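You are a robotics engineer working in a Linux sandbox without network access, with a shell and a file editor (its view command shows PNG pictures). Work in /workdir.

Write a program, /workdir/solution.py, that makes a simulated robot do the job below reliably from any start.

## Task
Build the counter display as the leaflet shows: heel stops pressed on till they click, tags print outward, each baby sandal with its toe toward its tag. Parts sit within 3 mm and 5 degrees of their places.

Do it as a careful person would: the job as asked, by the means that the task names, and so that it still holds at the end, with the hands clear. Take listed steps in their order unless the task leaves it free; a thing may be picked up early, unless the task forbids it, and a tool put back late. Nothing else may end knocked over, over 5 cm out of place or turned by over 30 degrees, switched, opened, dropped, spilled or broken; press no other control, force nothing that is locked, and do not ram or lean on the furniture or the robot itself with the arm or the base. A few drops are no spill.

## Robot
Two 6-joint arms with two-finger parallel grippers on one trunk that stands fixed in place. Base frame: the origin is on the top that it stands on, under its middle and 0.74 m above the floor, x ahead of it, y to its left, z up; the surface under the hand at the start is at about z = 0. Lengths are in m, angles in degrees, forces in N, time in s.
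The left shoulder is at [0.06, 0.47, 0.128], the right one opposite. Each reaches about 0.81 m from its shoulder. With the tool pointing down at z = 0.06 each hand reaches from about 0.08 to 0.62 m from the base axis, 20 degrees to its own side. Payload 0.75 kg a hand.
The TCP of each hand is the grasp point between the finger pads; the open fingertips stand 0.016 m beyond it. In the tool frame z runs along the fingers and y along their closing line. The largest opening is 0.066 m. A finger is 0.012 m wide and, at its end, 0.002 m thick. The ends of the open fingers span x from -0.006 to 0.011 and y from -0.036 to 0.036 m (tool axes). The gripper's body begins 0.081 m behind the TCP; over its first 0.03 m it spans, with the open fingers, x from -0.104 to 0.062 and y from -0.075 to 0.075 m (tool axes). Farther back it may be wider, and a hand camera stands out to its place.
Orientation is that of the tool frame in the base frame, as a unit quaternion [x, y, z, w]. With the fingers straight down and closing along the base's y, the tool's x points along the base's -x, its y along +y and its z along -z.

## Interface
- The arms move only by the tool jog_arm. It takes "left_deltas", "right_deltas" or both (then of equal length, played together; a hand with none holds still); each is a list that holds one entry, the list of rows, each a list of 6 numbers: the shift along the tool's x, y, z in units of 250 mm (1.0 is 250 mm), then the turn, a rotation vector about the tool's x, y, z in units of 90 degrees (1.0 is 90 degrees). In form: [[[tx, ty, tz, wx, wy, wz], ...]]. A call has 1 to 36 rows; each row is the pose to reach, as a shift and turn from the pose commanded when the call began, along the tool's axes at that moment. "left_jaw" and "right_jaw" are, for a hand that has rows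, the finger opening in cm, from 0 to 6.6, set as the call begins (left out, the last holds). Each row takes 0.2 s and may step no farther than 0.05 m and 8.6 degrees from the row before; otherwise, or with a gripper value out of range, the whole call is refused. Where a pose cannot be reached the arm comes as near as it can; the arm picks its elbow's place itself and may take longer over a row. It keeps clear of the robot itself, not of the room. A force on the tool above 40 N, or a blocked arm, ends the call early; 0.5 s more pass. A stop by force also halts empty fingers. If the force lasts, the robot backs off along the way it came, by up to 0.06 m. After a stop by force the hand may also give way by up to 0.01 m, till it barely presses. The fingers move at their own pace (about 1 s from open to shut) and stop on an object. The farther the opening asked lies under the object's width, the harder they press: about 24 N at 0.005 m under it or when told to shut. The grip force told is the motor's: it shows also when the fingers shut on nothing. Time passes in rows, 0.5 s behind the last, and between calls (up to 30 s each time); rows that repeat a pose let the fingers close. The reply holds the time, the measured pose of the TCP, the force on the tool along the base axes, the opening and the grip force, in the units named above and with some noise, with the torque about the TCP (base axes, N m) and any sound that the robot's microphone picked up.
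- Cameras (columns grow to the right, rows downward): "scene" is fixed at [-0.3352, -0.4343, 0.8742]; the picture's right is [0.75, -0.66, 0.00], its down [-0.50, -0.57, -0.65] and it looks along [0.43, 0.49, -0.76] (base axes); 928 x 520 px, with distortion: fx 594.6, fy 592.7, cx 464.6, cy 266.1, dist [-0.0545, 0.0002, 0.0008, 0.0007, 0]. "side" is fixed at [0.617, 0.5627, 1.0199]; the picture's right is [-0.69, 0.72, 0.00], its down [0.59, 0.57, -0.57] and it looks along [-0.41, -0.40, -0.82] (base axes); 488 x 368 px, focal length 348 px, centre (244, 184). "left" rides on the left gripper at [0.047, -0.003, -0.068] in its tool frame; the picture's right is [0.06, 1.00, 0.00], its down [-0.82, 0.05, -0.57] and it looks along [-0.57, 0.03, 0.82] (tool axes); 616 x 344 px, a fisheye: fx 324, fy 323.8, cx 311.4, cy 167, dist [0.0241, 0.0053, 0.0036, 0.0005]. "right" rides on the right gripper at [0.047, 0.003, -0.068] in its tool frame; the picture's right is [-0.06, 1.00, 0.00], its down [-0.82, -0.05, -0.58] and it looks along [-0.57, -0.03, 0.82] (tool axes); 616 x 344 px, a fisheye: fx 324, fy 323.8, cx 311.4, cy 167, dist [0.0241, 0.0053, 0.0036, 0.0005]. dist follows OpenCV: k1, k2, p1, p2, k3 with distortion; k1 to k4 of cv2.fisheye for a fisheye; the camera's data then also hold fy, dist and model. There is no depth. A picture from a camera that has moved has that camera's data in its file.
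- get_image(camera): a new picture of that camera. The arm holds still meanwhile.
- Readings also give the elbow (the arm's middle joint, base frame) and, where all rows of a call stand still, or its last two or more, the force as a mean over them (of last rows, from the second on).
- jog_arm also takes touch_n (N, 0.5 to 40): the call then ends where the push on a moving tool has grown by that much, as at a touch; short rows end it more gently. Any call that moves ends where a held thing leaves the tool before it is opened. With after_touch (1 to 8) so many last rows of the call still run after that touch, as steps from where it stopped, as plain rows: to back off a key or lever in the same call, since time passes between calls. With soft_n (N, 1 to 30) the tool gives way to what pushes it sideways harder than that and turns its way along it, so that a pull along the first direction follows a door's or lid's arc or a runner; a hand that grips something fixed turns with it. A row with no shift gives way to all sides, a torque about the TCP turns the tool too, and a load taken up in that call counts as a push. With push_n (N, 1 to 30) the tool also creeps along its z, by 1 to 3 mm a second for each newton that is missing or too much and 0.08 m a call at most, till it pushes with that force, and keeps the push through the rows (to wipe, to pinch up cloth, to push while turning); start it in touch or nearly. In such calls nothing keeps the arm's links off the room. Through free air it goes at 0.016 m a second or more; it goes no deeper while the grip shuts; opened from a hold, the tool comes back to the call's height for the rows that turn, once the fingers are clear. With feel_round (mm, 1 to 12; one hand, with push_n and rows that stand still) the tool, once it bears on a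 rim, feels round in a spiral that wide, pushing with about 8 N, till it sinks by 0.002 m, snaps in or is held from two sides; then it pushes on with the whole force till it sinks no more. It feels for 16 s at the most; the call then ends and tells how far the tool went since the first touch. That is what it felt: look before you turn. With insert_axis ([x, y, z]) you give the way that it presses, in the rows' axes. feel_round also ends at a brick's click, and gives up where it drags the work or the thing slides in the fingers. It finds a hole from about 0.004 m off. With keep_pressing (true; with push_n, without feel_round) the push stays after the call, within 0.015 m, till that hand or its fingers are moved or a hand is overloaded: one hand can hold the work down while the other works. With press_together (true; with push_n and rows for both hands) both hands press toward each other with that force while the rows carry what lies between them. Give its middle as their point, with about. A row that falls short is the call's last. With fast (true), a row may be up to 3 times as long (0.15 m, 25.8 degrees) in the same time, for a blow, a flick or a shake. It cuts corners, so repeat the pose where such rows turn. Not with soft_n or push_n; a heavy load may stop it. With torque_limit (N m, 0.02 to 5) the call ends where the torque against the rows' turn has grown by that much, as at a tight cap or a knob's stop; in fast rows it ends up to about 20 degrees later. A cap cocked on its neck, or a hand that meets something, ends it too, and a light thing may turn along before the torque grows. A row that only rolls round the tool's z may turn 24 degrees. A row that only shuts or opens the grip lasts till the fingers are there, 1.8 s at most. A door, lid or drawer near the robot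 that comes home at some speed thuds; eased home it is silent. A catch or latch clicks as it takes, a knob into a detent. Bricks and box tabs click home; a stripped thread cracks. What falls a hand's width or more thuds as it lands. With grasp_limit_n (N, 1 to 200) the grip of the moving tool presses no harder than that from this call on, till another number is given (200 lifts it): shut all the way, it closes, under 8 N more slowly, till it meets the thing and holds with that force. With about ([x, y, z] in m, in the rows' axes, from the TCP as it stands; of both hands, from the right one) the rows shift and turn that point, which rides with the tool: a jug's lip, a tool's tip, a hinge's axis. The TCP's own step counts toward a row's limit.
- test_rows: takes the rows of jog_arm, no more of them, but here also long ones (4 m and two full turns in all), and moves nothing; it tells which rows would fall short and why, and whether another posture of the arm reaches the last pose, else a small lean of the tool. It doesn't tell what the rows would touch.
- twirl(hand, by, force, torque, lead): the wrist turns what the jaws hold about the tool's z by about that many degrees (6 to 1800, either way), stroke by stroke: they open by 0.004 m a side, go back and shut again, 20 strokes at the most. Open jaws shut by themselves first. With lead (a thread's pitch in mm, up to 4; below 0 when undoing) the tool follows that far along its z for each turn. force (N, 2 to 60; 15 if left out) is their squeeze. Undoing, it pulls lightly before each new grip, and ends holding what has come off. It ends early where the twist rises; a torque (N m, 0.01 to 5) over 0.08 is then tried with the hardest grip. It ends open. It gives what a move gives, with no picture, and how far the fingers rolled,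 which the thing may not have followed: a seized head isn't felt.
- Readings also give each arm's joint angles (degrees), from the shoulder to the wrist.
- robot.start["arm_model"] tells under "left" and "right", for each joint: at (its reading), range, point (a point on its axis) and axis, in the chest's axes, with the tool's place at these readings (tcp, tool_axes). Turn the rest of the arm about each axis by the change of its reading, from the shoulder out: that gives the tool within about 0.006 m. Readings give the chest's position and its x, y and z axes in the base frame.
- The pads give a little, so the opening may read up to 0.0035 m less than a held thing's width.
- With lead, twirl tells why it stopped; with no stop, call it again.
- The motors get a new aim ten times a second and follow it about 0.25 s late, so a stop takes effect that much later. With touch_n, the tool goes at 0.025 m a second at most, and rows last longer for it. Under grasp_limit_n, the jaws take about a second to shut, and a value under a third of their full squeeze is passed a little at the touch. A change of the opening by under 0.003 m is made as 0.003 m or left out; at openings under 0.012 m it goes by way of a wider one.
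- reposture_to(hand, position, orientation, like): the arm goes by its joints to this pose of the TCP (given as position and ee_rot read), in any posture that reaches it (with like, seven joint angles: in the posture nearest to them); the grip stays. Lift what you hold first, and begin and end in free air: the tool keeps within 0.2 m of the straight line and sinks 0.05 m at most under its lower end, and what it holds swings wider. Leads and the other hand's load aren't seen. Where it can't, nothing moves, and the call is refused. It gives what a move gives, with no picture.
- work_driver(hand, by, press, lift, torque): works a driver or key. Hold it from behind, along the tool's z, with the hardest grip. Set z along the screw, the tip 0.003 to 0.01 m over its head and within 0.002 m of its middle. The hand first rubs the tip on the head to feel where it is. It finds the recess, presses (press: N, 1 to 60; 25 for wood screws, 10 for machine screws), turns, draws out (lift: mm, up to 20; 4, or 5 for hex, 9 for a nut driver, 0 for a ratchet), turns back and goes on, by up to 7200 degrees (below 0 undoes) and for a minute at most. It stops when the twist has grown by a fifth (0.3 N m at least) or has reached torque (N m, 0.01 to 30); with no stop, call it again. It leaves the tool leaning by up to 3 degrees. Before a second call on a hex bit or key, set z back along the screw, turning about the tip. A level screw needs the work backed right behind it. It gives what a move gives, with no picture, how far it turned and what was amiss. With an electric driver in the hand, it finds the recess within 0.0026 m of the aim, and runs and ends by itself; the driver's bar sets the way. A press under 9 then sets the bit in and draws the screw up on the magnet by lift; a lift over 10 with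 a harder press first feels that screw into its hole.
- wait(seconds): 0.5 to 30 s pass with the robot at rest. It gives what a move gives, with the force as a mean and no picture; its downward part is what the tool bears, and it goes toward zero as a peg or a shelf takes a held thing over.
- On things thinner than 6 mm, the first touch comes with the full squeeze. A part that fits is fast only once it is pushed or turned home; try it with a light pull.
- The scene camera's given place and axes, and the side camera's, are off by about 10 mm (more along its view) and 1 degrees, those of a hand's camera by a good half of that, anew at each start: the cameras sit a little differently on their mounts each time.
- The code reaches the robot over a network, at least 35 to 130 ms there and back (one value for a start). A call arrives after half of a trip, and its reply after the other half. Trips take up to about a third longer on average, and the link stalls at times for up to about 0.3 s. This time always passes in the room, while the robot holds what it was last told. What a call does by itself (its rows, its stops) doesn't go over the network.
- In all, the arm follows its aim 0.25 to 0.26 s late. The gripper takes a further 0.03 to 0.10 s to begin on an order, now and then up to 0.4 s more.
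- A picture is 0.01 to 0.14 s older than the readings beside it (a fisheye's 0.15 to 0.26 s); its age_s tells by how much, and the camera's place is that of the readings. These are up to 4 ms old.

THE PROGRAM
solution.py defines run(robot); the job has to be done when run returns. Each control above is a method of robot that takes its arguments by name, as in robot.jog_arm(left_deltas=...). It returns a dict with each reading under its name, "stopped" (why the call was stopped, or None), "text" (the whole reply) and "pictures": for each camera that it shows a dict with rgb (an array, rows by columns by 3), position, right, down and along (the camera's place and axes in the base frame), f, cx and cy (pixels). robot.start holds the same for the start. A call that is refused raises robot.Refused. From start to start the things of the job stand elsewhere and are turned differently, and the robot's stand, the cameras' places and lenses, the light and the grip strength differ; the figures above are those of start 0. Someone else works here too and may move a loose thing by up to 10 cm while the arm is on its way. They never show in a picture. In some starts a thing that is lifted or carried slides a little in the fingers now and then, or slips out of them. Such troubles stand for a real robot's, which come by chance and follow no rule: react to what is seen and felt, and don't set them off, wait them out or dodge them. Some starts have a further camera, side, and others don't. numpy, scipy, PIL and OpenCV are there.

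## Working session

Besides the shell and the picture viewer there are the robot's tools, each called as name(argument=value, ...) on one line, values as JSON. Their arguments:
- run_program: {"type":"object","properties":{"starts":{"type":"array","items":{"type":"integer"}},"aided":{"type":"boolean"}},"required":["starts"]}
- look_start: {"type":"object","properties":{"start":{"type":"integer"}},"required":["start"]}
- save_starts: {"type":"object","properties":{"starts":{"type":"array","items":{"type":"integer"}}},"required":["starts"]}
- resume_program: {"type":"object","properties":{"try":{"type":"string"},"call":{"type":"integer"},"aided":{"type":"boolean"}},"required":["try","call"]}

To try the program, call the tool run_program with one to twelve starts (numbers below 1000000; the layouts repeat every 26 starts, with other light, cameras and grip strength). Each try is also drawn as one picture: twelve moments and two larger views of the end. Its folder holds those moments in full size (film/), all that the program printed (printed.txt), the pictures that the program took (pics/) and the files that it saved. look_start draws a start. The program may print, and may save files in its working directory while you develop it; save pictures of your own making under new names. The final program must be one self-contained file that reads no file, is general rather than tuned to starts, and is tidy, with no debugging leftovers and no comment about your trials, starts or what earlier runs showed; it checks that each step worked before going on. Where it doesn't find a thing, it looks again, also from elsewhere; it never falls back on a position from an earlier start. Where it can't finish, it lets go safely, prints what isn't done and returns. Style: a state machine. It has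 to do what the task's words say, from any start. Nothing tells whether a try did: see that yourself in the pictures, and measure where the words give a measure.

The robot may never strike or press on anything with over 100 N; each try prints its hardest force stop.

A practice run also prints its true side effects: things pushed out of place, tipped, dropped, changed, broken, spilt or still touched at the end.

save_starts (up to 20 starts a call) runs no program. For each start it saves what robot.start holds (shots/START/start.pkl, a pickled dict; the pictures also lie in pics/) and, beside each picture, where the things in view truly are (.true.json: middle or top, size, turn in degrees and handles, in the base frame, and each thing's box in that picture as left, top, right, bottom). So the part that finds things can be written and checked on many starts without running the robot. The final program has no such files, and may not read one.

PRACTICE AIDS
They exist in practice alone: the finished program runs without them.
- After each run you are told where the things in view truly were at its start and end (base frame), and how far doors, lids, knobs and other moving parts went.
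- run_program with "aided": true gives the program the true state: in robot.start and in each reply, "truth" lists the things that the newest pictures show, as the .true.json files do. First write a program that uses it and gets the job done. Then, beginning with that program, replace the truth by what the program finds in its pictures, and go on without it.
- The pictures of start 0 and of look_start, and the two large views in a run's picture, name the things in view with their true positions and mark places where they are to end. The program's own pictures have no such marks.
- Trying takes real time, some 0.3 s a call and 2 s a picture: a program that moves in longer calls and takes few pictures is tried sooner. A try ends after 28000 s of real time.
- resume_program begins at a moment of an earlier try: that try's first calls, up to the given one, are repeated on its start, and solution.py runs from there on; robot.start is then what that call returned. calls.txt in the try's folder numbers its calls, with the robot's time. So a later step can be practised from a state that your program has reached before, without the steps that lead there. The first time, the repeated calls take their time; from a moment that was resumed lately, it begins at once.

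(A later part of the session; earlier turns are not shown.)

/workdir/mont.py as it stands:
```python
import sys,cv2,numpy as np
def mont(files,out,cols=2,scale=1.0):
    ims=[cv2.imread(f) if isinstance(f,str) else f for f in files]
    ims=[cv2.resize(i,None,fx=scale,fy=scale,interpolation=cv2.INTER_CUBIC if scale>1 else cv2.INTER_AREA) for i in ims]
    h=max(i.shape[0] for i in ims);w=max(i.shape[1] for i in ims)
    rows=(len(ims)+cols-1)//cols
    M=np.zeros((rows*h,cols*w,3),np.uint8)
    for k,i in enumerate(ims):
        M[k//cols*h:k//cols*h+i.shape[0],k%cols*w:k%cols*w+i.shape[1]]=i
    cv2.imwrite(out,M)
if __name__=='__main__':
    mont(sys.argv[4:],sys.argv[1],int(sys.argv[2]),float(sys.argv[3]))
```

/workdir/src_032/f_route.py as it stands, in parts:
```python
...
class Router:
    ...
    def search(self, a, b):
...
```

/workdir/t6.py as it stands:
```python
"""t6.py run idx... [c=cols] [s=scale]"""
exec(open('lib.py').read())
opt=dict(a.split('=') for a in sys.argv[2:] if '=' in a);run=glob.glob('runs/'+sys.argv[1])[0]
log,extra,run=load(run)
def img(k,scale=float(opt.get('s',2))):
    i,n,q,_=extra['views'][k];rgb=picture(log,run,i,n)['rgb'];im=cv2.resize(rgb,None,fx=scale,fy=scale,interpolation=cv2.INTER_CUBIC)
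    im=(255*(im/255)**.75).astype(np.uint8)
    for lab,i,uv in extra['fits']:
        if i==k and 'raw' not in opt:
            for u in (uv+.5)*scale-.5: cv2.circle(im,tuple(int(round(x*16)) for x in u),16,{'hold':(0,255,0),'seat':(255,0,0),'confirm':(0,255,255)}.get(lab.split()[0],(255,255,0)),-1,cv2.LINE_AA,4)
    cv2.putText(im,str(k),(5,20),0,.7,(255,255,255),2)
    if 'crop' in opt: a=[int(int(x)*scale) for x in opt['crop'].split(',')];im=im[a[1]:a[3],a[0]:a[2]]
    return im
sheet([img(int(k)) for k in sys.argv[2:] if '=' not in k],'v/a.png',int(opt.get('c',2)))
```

```bash
cd /workdir && sed -n 1,95p src/c_view.py; cat src/h_room.py
```

```text
# ---------------------------------------------------------------- pictures and outline fitting

# A stretch of outline: points, the directions along it and out of it, and the image feature that is high inside.
Edge = namedtuple("Edge", "points along outward feature weight")
Fit = namedtuple("Fit", "T information matched expected")


def edge(points, along, outward, feature, weight=1.0):
    points = np.asarray(points, float)
    return Edge(points, np.broadcast_to(along, points.shape), np.broadcast_to(outward, points.shape), feature, weight)


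def straight(a, b, n, outward, feature, weight=1.0):
    a, b = np.array(a, float), np.array(b, float)
    return edge(a + (np.arange(n)[:, None] + 0.5) / n * (b - a), unit(b - a), outward, feature, weight)


def arc(centre, radius, angles, feature, weight=1.0, sense=1):
    out = np.c_[np.cos(angles), np.sin(angles), np.zeros(len(angles))]
    return edge(np.asarray(centre) + radius * out, np.cross(Z, out), sense * out, feature, weight)


def rounded_rectangle(half_x, half_y, radius, z, step, feature):
    edges = []
    for k in range(4):
        R = rot_z(k * np.pi / 2)
        a, b = (half_x, half_y) if k % 2 == 0 else (half_y, half_x)
        edges.append(straight(R @ (a, radius - b, z), R @ (a, b - radius, z), int(2 * (b - radius) / step), R @ X, feature))
        edges.append(arc(R @ (a - radius, b - radius, z), radius, (k + np.array([0.2, 0.5, 0.8])) * np.pi / 2, feature))
    return edges


def finger_outline(opening):
    """The fingers' straight edges as the hand camera sees them, in the tool frame."""
    edges = []
    for side in (1, -1):
        def at(x, y, z):
            return np.array([x, side * (y + opening / 2 / MM), z]) * MM
        edges += [straight(at(-16.85, 4.14, -25), at(-3.0, 0.27, 12.7), 14, -side * Y, "dark"),
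                  straight(at(-0.5, -0.06, 16), at(4.5, -0.04, 16), 3, -side * Y, "dark"),
                  straight(at(8.4, 2.72, 14), at(15.3, 17.57, -20), 14, X, "dark")]
    return edges


FINGER_SHADOW = np.array([[-32, 8.4, -67], [-16.85, 4.1, -25], [-1.8, 0, 16], [8, 0, 16], [8, 1.9, 16], [17.8, 23.2, -33],
                          [21.5, 31, -40], [25.3, 31, -50], [26, 45, -62], [-32, 60, -67]]) * MM


class View:
    """One picture of a hand camera, with the camera's calibrated pose."""

    def __init__(self, picture, arm, q):
        self.picture, self.arm, self.q, self.opening = picture, arm, q, arm.opening
        self.robot_shape = []
        self.rgb = np.asarray(picture["rgb"], np.float32)
        self.focal = np.array([picture["f"], picture.get("fy", picture["f"])])
        self.centre = np.array([picture["cx"], picture["cy"]])
        self.lens = np.r_[np.array(picture["dist"][:4])[::-1], 1.0]
        self.features = {}
        self.refresh()

    def refresh(self):
        """Takes over the arm's present calibration."""
        self.tool = self.arm.tool(self.q)
        self.T = self.arm.camera(self.q)
        self.eye = self.T[:3, 3]
        blocked = np.zeros(self.rgb.shape[:2], np.uint8)
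        rim = np.vstack([line(a, b, 8) for a, b in zip(FINGER_SHADOW, FINGER_SHADOW[1:])]) + Y * self.opening / 2
        for side in (1, -1):
            uv = self.project(apply(self.tool, rim * [1, side, 1]))
            cv2.fillPoly(blocked, [np.round(uv).astype(np.int32)], 1)
        self.blocked = cv2.dilate(blocked, np.ones((7, 7), np.uint8)).astype(np.float32)

    def project(self, points):
        local = (points - self.eye) @ self.T[:3, :3]
        off_axis = np.hypot(local[..., 0], local[..., 1]) + 1e-12
        angle = np.minimum(np.arctan2(off_axis, local[..., 2]), 1.7)
        return local[..., :2] * (angle * np.polyval(self.lens, angle ** 2) / off_axis)[..., None] * self.focal + self.centre

    def rays(self, uv):
        flat = (np.asarray(uv, float) - self.centre) / self.focal
        angles = np.linspace(0, 1.5, 300)
        angle = np.interp(norm(flat), angles * np.polyval(self.lens, angles ** 2), angles)[..., None]
        return np.concatenate([unit(flat) * np.sin(angle), np.cos(angle)], -1) @ self.T[:3, :3].T

    def on_level(self, uv, z):
        """Where the pixels' rays meet the plane at this height."""
        rays = self.rays(uv)
        return self.eye + rays * ((z - self.eye[2]) / np.minimum(rays[..., 2:], -1e-3))

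    def sample(self, image, uv, outside=0):
        uv = uv.astype(np.float32)
        flat = uv.reshape(len(uv), -1, 2)
        values = cv2.remap(image, flat[..., 0], flat[..., 1], cv2.INTER_LINEAR, borderValue=(outside,) * 4)
        return values.reshape(uv.shape[:-1] + image.shape[2:])
# ---------------------------------------------------------------- the room

LEAFLET_HALF_WIDTH, LEAFLET_HALF_DEPTH = 0.21, 0.097
PARTS_ZONE = box((-1, -1, 0), (1, 1, 0.125))
LEAFLET_ZONE = box((0.5, -1, 0), (1, 1, 0.3))


def leaflet_solids():
    """The leaning card and the room that its prop takes, in a frame on the table under their middle."""
    half = LEAFLET_HALF_WIDTH
    return placed(pose(-X * 0.101, rot_y(28.5 * DEG)), [box((0, -half, 0), (0.05, half, 0.297))]) + [
        box((x, -half, 0), (LEAFLET_HALF_DEPTH, half, top)) for x, top in ((-0.06, 0.07), (-0.01, 0.16), (0.04, 0.26))]


class Room:
    """Where the table was seen bare. Walls are taken to stand wherever the table seen so far ends."""

    def __init__(self, arms):
        self.bare, self.seen, self.covered = np.zeros((3,) + GRID.shape[:2])
        hands = np.vstack([apply(arm.tool(), PALM_SKIN) for arm in arms])[:, 1]
        self.back, self.left, self.right = 0.6, max(0.57, hands.max() + 0.025), min(-0.57, hands.min() - 0.025)
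        self.leaflet = None

    def walls(self):
        return [box((self.back, -2, 0), (2, 2, 2)), box((-2, self.left, 0), (2, 2, 2)), box((-2, -2, 0), (2, self.right, 2))]

    def leaflet_solids(self):
        return [] if self.leaflet is None else placed(self.leaflet, leaflet_solids())

    def solids(self):
        return self.walls() + (self.leaflet_solids() or [LEAFLET_ZONE])

    @staticmethod
    def is_steep(view, points):
        distance = norm(points - view.eye)
        return (distance < 0.55) & (view.eye[2] > 0.62 * distance)

    def add(self, view):
        table, clear = from_above(view, view.feature("table"), 0.0, view.depth_image(Space(view.robot_shape), 0.01))
        clear &= view.eye[2] > 0.3 * norm(GRID - view.eye)
        self.seen += clear
        self.bare += clear * table
        inner = cv2.erode(clear.astype(np.uint8), np.ones((11, 11), np.uint8)) > 0
        self.covered += inner & self.is_steep(view, GRID)
        bare = cv2.morphologyEx((self.bare > 0.7).astype(np.uint8), cv2.MORPH_OPEN, np.ones((7, 7), np.uint8))
        _, labels, stats, _ = cv2.connectedComponentsWithStats(bare)
        cells = GRID[(bare > 0) & (stats[labels, cv2.CC_STAT_AREA] > 500) & (GRID[..., 0] > 0.05)]
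        if len(cells) > 500:
            x, y = np.sort(cells[:, 0]), np.sort(cells[:, 1])
            self.back, self.left, self.right = max(0.6, x[-20]), max(0.57, y[-20]), min(-0.57, y[20])

    def redraw(self, views):
        """Starts afresh from these views, by the arms' present calibration."""
        self.bare[:] = self.seen[:] = self.covered[:] = 0
        for view in views:
            view.refresh()
            self.add(view)

    def find_leaflet(self, plate):
        """Fits the leaflet's footprint to the gap in the bare table beyond the plate."""
        bare = np.minimum(self.bare, 1).astype(np.float32)
        taken = ((self.seen > 0) - bare).astype(np.float32)
        ahead = GRID[..., 0] > plate[0, 3] + 0.15
        best = []
        for yaw in np.arange(-20, 21, 2) * DEG:
            inner = stencil(LEAFLET_HALF_DEPTH, LEAFLET_HALF_WIDTH, yaw, 66)
            ring = stencil(LEAFLET_HALF_DEPTH + 0.016, LEAFLET_HALF_WIDTH + 0.016, yaw, 66) - inner
            rim = inner - stencil(LEAFLET_HALF_DEPTH - 0.016, LEAFLET_HALF_WIDTH - 0.016, yaw, 66)
            score = (cv2.filter2D(bare, -1, ring - 2 * inner) + 0.3 * cv2.filter2D(taken, -1, rim)) / ring.sum() * ahead
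            at = np.unravel_index(np.argmax(score), score.shape)
            best.append((score[at], pose(GRID[at], rot_z(yaw))))
        score, T = max(best, key=lambda entry: entry[0])
        self.leaflet = T if score > 0.4 else None
        return score  # dev

    def wanted(self, plate):
        """Spots on the table where a part could lie, and what a further view of each is worth."""
        spots, covered = GRID[::6, ::6].reshape(-1, 3), self.covered[::6, ::6].ravel()
        keep = ((spots[:, 0] > -0.03) & (spots[:, 0] < self.back + 0.02) & (spots[:, 1] < self.left + 0.02)
                & (spots[:, 1] > self.right - 0.02))
        taken = TRUNK + placed(plate, PLATE_SOLIDS[:1]) + self.leaflet_solids()
        keep &= Space(taken).distances(spots + Z * 0.01).min(0) > 0.015
        return spots[keep], np.array([1.0, 0.35, 0.05, 0.0])[np.minimum(covered[keep], 3).astype(int)]


def lookouts(arm):
    """Joint angles from which an arm could look down from high above the table."""
    views = []
    for bearing in np.arange(-45, 121, 15) * DEG:
        for radius, z, tilt in ((0.2, 0.28, 15), (0.2, 0.22, 40), (0.3, 0.28, 15), (0.4, 0.28, 15), (0.36, 0.3, 0), (0.45, 0.32, -15)):
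            for roll in (0, -60, 60) if bearing < 20 * DEG else (0,):
                q = arm.joints(perch(arm, bearing, radius, z, tilt * DEG) @ pose(turn=rot_z(roll * DEG)))
                if q is not None:
                    views.append(q)
    return views


def shown(arm, q, spots, space):
    """Which spots a picture from these joint angles would show well."""
    view = arm.preview(q)
    uv = view.project(spots[:, None] + 0.02 * np.array([X, -X, Y, -Y, 2 * Z]))
    return view.is_clear(uv).all(1) & Room.is_steep(view, spots) & ~space.hides(view.eye, spots + Z * 0.01)
```

```bash
cd /workdir && for r in 032_start127 032_start128 032_start235; do echo == $r; grep -v "miss \|sink\|still\|down\|  ! " runs/$r/notes.txt | grep -B3 -A4 "TROUBLE.*left the tool" | cut -c1-170; done; grep -n "found\|MOVE red sandal" runs/032_start235/notes.txt | sed -n 1,14p | cut -c1-150
```

```text
== 032_start127
354 t788   grip 0.057 28.4 [-1.5 -1.3 -2. ]
357 t791   hold + 2 v67 48/48 [-0.3  0.1  4.6  0.1  0.  -0.1]
357 t791 MOVE shelf (479.9 439.5 30.2 | 0.1 -0.9 173.2) -> shelf in the middle column left tilt 10 10 open 66 cost 0.0 0.4
358 t796 TROUBLE the left arm was stopped: stopped in row 12 (left hand): the held thing left the tool; the commanded pose is now the measured one
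370 t820   plate v69 43/43 [ 0.2  0.3  0.2 -0.1 -0.  -0.2]
370 t820   seat v69 43/43 [ 0.1  0.2  0.2 -0.1 -0.  -0.1]
370 t820   verify shelf v69 56/64 [-0.1 -1.4  0.9  0.4  0.3 -0.1]
370 t820 found [('shelf', '(486.9 329.6 -0.8 | -0.0 0.0 130.8)')]
== 032_start128
304 t751   grip 0.057 32.7 [ 0.4  0.8 -1.8]
307 t754   hold + 46 v63 46/46 [-0.7  0.   0.1  0.1  0.  -0.1]
307 t754 MOVE shelf (140.2 186.6 37.8 | 0.8 0.1 5.5) -> shelf in the middle column left tilt 0 0 open 66 cost 0.2 0.1
308 t758 TROUBLE the left arm was stopped: stopped in row 5 (left hand): the held thing left the tool; the commanded pose is now the measured one
320 t780   plate v64 116/116 [-0.6  1.2  0.3 -0.   0.1 -0.1]
320 t780   seat v64 117/117 [-0.5  1.   0.2 -0.   0.  -0.1]
320 t780   verify shelf v64 90/104 [ 0.4 -1.6  0.2  0.4  0.2 -0.5]
320 t780 found [('shelf', '(139.4 189.1 -0.3 | 0.0 0.0 5.5)')]
== 032_start235
185 t472 MOVE medium post (439.7 227.0 75.0 | 0.0 0.0 -61.5) -> medium post in the middle column left tilt 0 0 open 40 cost 0.0 0.0
188 t476   hold + 6 v48 12/26 [ 0.  -0.2  1.6  0.1  3.  -0. ]
188 t476   seat v48 23/24 [ 0.3 -0.1  0.   0.  -0.  -0.1]
192 t483 TROUBLE the left arm was stopped: stopped in row 3 (left hand): the held thing left the tool; the commanded pose is now the measured one
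198 t494 at seat medium post in the middle column None
198 t494 found [('medium post', '(475.8 18.1 13.0 | -179.9 90.0 50.5)')]
198 t494 MOVE medium post (338.5 356.0 -0.2 | -0.1 -0.1 -5.5) -> medium post in the middle column left tilt 15 15 open 40 cost 0.0 0.0
201 t502   confirm v50 55/56 [-0.2 -0.4  0.3 -0.   0.2 -0.1]
--
738 t1509   grip 0.0335 27.3 [-0.4  0.5 -0.5]
741 t1513   hold + 33 v132 31/44 [ 0.6  0.5 -0.1  0.   0.5 -0. ]
741 t1513 MOVE red sandal (62.7 163.7 77.8 | 0.1 1.0 -74.2) -> red sandal in the left column left tilt 0 0 open 49 cost 0.1 0.1
742 t1518 TROUBLE the left arm was stopped: stopped in row 10 (left hand): the held thing left the tool; the commanded pose is now the measured one
751 t1532   seat v134 51/51 [-0.4  0.4  0.3 -0.  -0.  -0. ]
751 t1532   verify shelf v134 87/94 [-1.2  0.7  0.4 -0.1  0.3  0.1]
751 t1532   seat v134 51/51 [-0.4  0.4  0.3 -0.  -0.  -0. ]
751 t1532   verify shelf v134 23/29 [-0.5 -0.5  0.1 -0.2  0.5 -0.9]
30:146 t406 found [('short post', '(380.0 353.0 -0.2 | -0.0 -0.0 3.6)')]
68:198 t494 found [('medium post', '(475.8 18.1 13.0 | -179.9 90.0 50.5)')]
441:703 t1429 MOVE red sandal (345.6 -130.0 -0.0 | 0.0 -0.0 8.0) -> relay (64.0 160.0 0.0 | 0.0 0.0 -75.0) right tilt 20 20 open 49 cost 0.1 2.5
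449:714 t1452 MOVE red sandal (346.5 -130.3 72.2 | -0.5 -0.8 7.5) -> relay (64.0 160.0 0.0 | 0.0 0.0 -75.0) right tilt 20 21 open 49 cost 0.1 2.5
456:728 t1485 MOVE red sandal (61.8 160.2 -0.3 | 0.0 0.0 -74.6) -> red sandal in the left column left tilt 0 0 open 49 cost 0.1 0.1
464:741 t1513 MOVE red sandal (62.7 163.7 77.8 | 0.1 1.0 -74.2) -> red sandal in the left column left tilt 0 0 open 49 cost 0.1 0.1
476:751 t1532 found []
494:770 t1571 found []
495:770 t1571 found []
496:770 t1571 found []
497:770 t1571 found []
498:770 t1571 found []
518:777 t1607 found []
519:777 t1607 found []
```

View /workdir/runs/032_start235/film.png

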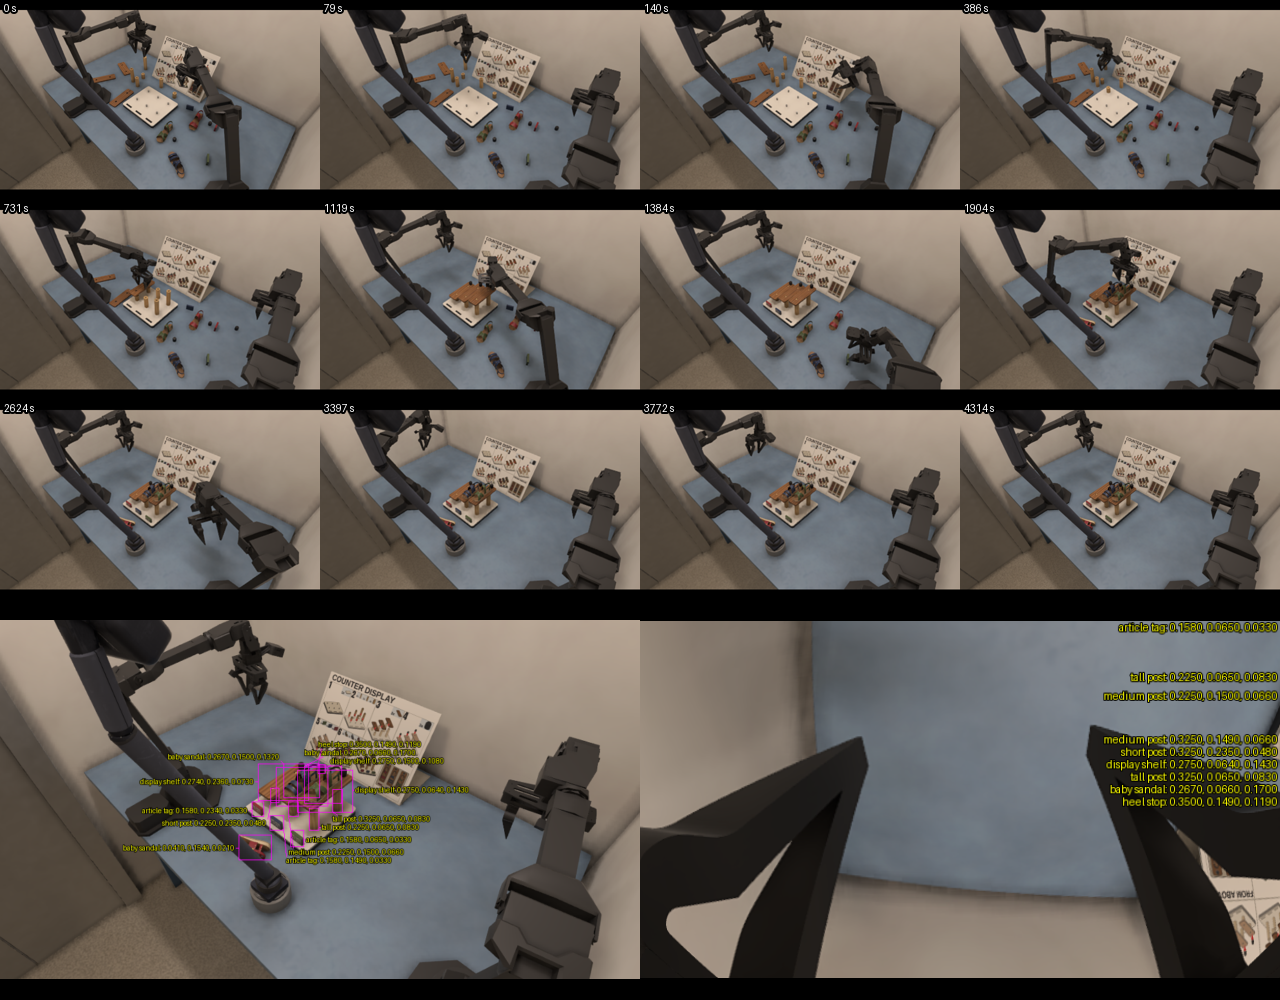

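```bash
cd /workdir && python3 - <<'EOF'
import glob,re
import numpy as np
for r in sorted(glob.glob('runs/02[2-9]_*')+glob.glob('runs/03[02]_*')):
    try: L=open(r+'/notes.txt').read().splitlines()
    except: continue
    out=[];kind='';n=0;g=0
    for l in L:
        m=re.search(r'MOVE ([a-z ]+) \(',l)
        if m: kind=m.group(1).split()[-1]
        if ' grip ' in l: n=0;g+=1
        m=re.search(r'hold \+ \d+ v\d+ (\d+)/(\d+) \[(.*)\]',l)
        if m:
            n+=1;d=np.array(m.group(3).split(),float)
            if np.hypot(d[0],d[2])>2.8 and not(kind=='stop' and n>2): out.append('%s#%d(%.0f,%.0f,%.0f°)'%(kind,n,d[0],d[2],d[4]))
        if 'TROUBLE' in l and 'left the' in l and ('tool' in l or 'fingers' in l): out.append('DROP-%s#%d'%(kind,n))
    if out: print(r[5:],g,' '.join(out))
EOF
python3 t6.py 032_start235 133 134 135 136 137 138 c=3 s=0.7 raw=1
```

```text
022_start105 16 stop#2(1,-5,5°) stop#2(3,-5,-1°)
022_start123 27 DROP-shelf#0
024_start138 25 shelf#1(3,-0,-12°)
025_start106 21 stop#1(-1,3,-1°)
025_start160 23 tag#1(-0,4,2°)
025_start162 20 sandal#2(7,-0,0°)
026_start109 23 sandal#2(5,-2,0°) sandal#2(-4,1,-2°)
026_start114 26 shelf#1(-1,5,1°) sandal#1(4,-2,-0°) DROP-sandal#1
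027_start116 17 stop#1(-2,4,-3°)
027_start117 24 shelf#1(-1,4,0°) DROP-shelf#0
027_start141 23 sandal#1(6,6,-2°) sandal#2(-1,-5,-11°) sandal#3(6,2,-8°)
029_start119 22 sandal#1(-5,1,1°) sandal#2(-2,2,-2°)
030_start122 24 stop#1(-2,3,-0°)
030_start125 12 DROP-shelf#1
030_start126 27 DROP-shelf#0 DROP-shelf#0 tag#2(1,3,-5°)
032_start127 24 shelf#1(-0,5,0°) DROP-shelf#1 stop#2(6,-4,-24°) sandal#2(3,0,0°)
032_start128 22 DROP-shelf#1 sandal#2(3,-0,-0°)
032_start235 24 DROP-post#1 post#2(1,3,4°) shelf#2(0,5,0°) DROP-sandal#1
```

View /workdir/v/a.png

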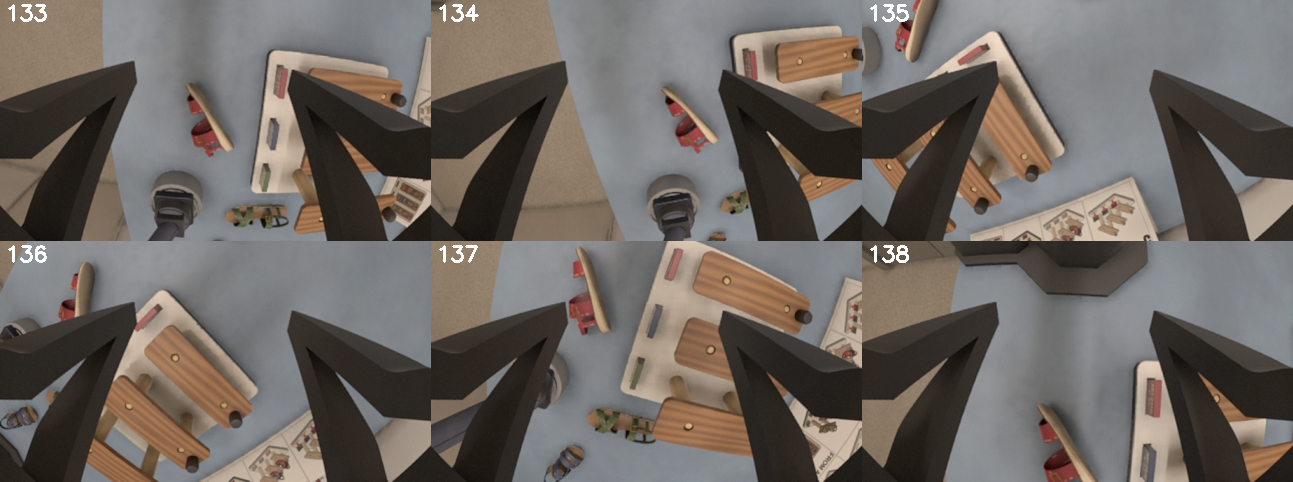

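```bash
cd /workdir
cat lib.py | head -70; grep -n "def from_above" -B8 -A22 src/*.py | head -60; grep -n "\.rgb\|\.blocked\|\.features\|\.picture" src/*.py | cut -c1-170
```

```text
import glob,pickle,json,sys,time
for _f in sorted(glob.glob('/workdir/src/[a-y]_*.py')): exec(compile(open(_f).read(),_f,'exec'))
from mont import mont
def note(*a): print(*a)
np.set_printoptions(precision=2,suppress=True,linewidth=200)
class Fake:
    def __init__(s,start): s.start=start
def start(s): return pickle.load(open(f'/workdir/shots/{s}/start.pkl','rb'))
def draw(view,outline,T,img=None,col=(255,0,0),scale=2):
    if img is None: img=cv2.resize(view.rgb.astype(np.uint8),None,fx=scale,fy=scale,interpolation=cv2.INTER_CUBIC)
    for e in outline(apply(inverse(T),view.eye)):
        for u in (view.project(apply(T,e.points))+.5)*scale-.5: cv2.circle(img,tuple(int(round(x*16)) for x in u),16,col,-1,cv2.LINE_AA,4)
    return img
def sheet(imgs,out,cols):
    from PIL import Image
    h=max(i.shape[0] for i in imgs);w=max(i.shape[1] for i in imgs);rows=-(-len(imgs)//cols)
    S=np.zeros((rows*h,cols*w,3),np.uint8)
    for k,i in enumerate(imgs):
        if i.ndim==2: i=np.dstack([i]*3)
        S[k//cols*h:k//cols*h+i.shape[0],k%cols*w:k%cols*w+i.shape[1]]=np.clip(i,0,255)
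    Image.fromarray(S).save(out)
def view_of(arm,picture):
    U,_,V=np.linalg.svd(np.c_[picture["right"],picture["down"],picture["along"]])
    return View(picture,arm,arm.chain.solve(pose(picture["position"],U@V)@inverse(arm.nominal_mount)))
def show(T): return '(%.1f %.1f %.1f | %s)'%(*(T[:3,3]*1e3),' '.join('%.2f'%a for a in Rotation.from_matrix(T[:3,:3]).as_euler('xyz',True)))
def truth(s): return json.load(open(f'/workdir/shots/{s%26}/pics/000_scene.true.json'))['things']
from PIL import Image
import os
def load(run):
    run=run if run.startswith('runs') else 'runs/'+run
    log,extra=pickle.load(open(run+'/log.pkl','rb'))
    if 'left' not in log[0][2]['pictures']:
        log[0][2]['pictures']=load(sorted(glob.glob('runs/*_'+run.split('_')[-1]))[0])[0][0][2]['pictures'];return log,extra,run
    for n in('left','right'):
        if n in log[0][2]['pictures'] and os.path.exists(f'{run}/pics/000_{n}.png'): log[0][2]['pictures'][n]['rgb']=np.array(Image.open(f'{run}/pics/000_{n}.png').convert('RGB'))
    return log,extra,run
def picture(log,run,i,name):
    p=dict(log[i][2]['pictures'][name]);fs=sorted((f for f in glob.glob(run+'/pics/*.png') if '/000_' not in f),key=lambda f:int(os.path.basename(f).split('_')[0]));k=sum(l[0]=='get_image' for l in log[:i]);k+=len(fs)-sum(l[0]=='get_image' for l in log);assert name in fs[k];p['rgb']=np.array(Image.open(fs[k]).convert('RGB'));return p
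def survey(run):
    log,extra,run=load(run);arms={n:Arm(Fake(log[0][2]),n) for n in('left','right')}
    for n,a in arms.items(): a.calibrate(extra['faults'][n] if len(extra['faults'][n])==len(FAULT_SIZE) else a.fault)
    views=[]
    for i,n,q,tag in extra['views']:
        j=max(j for j in range(i) if log[j][0]!='get_image');arms[n].take(log[j][2]);v=View(picture(log,run,i,n),arms[n],arms[n].q);v.tag=tag;v.index=i
        if 'shapes' in extra: v.robot_shape=[Solid(*x) for x in extra['shapes'][len(views)]]
        views.append(v)
    return views,arms,extra
def mosaic(views,z=0.0):
    S=[]
    for v in views:
        im,c=from_above(v,v.rgb,z);d=norm(GRID-v.eye);c=c&(v.eye[2]/d>.5)
        S.append(np.where(c[...,None],im,np.nan))
    import warnings;warnings.simplefilter('ignore')
    return np.nan_to_num(np.nanmedian(S,0))[::-1,::-1]
for _f in glob.glob('/workdir/v/[abc].png'): os.remove(_f)
def fit_shape(views,make,T,p,free,pose_prior,reaches=(6,3,2,2),occluders=None,psig=None,verbose=True):
    """make(p)->outline(eye); p dict; per view small pose slack"""
    p=dict(p);p0=dict(p)
    for reach in reaches:
      for rep in range(2):
        n=6+len(free);H=np.zeros((n,n));g=np.zeros(n);res=[];exp=0
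        for v in views:
            eye=apply(inverse(T),v.eye);E=make(p)(eye);P=np.vstack([e.points for e in E])
            occ=occluders(p,T) if callable(occluders) else occluders
            m=v.match(E,T,reach,occ);exp+=m.expected
            if not len(m.points): continue
            idx=np.argmin(norm(m.points[:,None]-P[None]),1)
            miss,J=m.misses(T);cols=[]
            for k in free:
                q=dict(p);q[k]+=1e-5;P2=np.vstack([e.points for e in make(q)(eye)])
src/g_calibration.py-1-# ---------------------------------------------------------------- calibration on the plate and the fingers
src/g_calibration.py-2-
src/g_calibration.py-3-CELL = 0.004
src/g_calibration.py-4-GRID = np.stack(np.meshgrid(np.arange(-0.08, 0.76, CELL), np.arange(-0.8, 0.8, CELL), [0.0], indexing="ij"), -1)[:, :, 0]
src/g_calibration.py-5-PLATE_FREEDOM = np.array([1.0, 1.0, 0.3 * MM, 0.03 * DEG, 0.03 * DEG, 3.0])
src/g_calibration.py-6-Sighting = namedtuple("Sighting", "arm q seen information of_plate")
src/g_calibration.py-7-
src/g_calibration.py-8-
src/g_calibration.py:9:def from_above(view, image, z, depth=None):
src/g_calibration.py-10-    """The image as it would lie on a level plane at this height, and where that plane is in view."""
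src/g_calibration.py-11-    uv = view.project(GRID + Z * z)
src/g_calibration.py-12-    clear = view.is_clear(uv)
src/g_calibration.py-13-    if depth is not None:
src/g_calibration.py-14-        clear &= view.sample(depth, uv) > norm(GRID + Z * z - view.eye)
src/g_calibration.py-15-    return view.sample(image, uv), clear
src/g_calibration.py-16-
src/g_calibration.py-17-
src/g_calibration.py-18-def stencil(half_x, half_y, yaw, size):
src/g_calibration.py-19-    cells = np.stack(np.meshgrid(*[np.arange(-size, size + 1) * CELL] * 2, indexing="ij"), -1) @ rot_z(yaw)[:2, :2]
src/g_calibration.py-20-    return np.clip((np.array([half_x, half_y]) - abs(cells)) / CELL + 0.5, 0, 1).prod(-1).astype(np.float32)
src/g_calibration.py-21-
src/g_calibration.py-22-
src/g_calibration.py-23-def plate_guesses(view):
src/g_calibration.py-24-    """Poses at which a light, plain patch of the plate's size lies in the picture, the likeliest first."""
src/g_calibration.py-25-    light, clear = from_above(view, cv2.GaussianBlur(view.feature("light"), (0, 0), 1.5), PLATE_TOP)
src/g_calibration.py-26-    clear = clear.astype(np.float32)
src/g_calibration.py-27-    bright = clear * np.clip(1 + (light - np.percentile(light[clear > 0], 93)), 0, 1).astype(np.float32)
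src/g_calibration.py-28-    guesses = []
src/g_calibration.py-29-    for yaw in np.arange(-90, 90, 10) * DEG:
src/g_calibration.py-30-        inner = stencil(0.11, 0.125, yaw, 55)
src/g_calibration.py-31-        ring = stencil(0.14, 0.155, yaw, 55) - stencil(0.12, 0.135, yaw, 55)
src/c_view.py:53:        self.picture, self.arm, self.q, self.opening = picture, arm, q, arm.opening
src/c_view.py:55:        self.rgb = np.asarray(picture["rgb"], np.float32)
src/c_view.py:59:        self.features = {}
src/c_view.py:67:        blocked = np.zeros(self.rgb.shape[:2], np.uint8)
src/c_view.py:72:        self.blocked = cv2.dilate(blocked, np.ones((7, 7), np.uint8)).astype(np.float32)
src/c_view.py:99:        return self.sample(self.blocked, uv, outside=1) < 0.01
src/c_view.py:102:        height, width = self.rgb.shape[:2]
src/c_view.py:108:        if name not in self.features:
src/c_view.py:109:            self.features[name] = FEATURES[name](self.feature, self).astype(np.float32)
src/c_view.py:110:        return self.features[name]
src/c_view.py:125:        clear = self.is_clear(comb) if masked else self.sample(np.ones_like(self.rgb[..., 0]), comb) > 0.99
src/c_view.py:130:        colour = sum(self.sample(self.rgb, comb + k * tangent[:, None]) for k in (-1, 0, 1)) / 3
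src/c_view.py:212:    colours = colour_axes(cv2.GaussianBlur(view.rgb, (0, 0), 2))[view.blocked == 0]
src/c_view.py:222:    "colour": lambda f, view: colour_axes(cv2.GaussianBlur(view.rgb, (0, 0), 0.7)) - view.arm.table_colour,
src/c_view.py:223:    "light": lambda f, view: 2 * np.log(view.rgb.mean(2) + 8),
```

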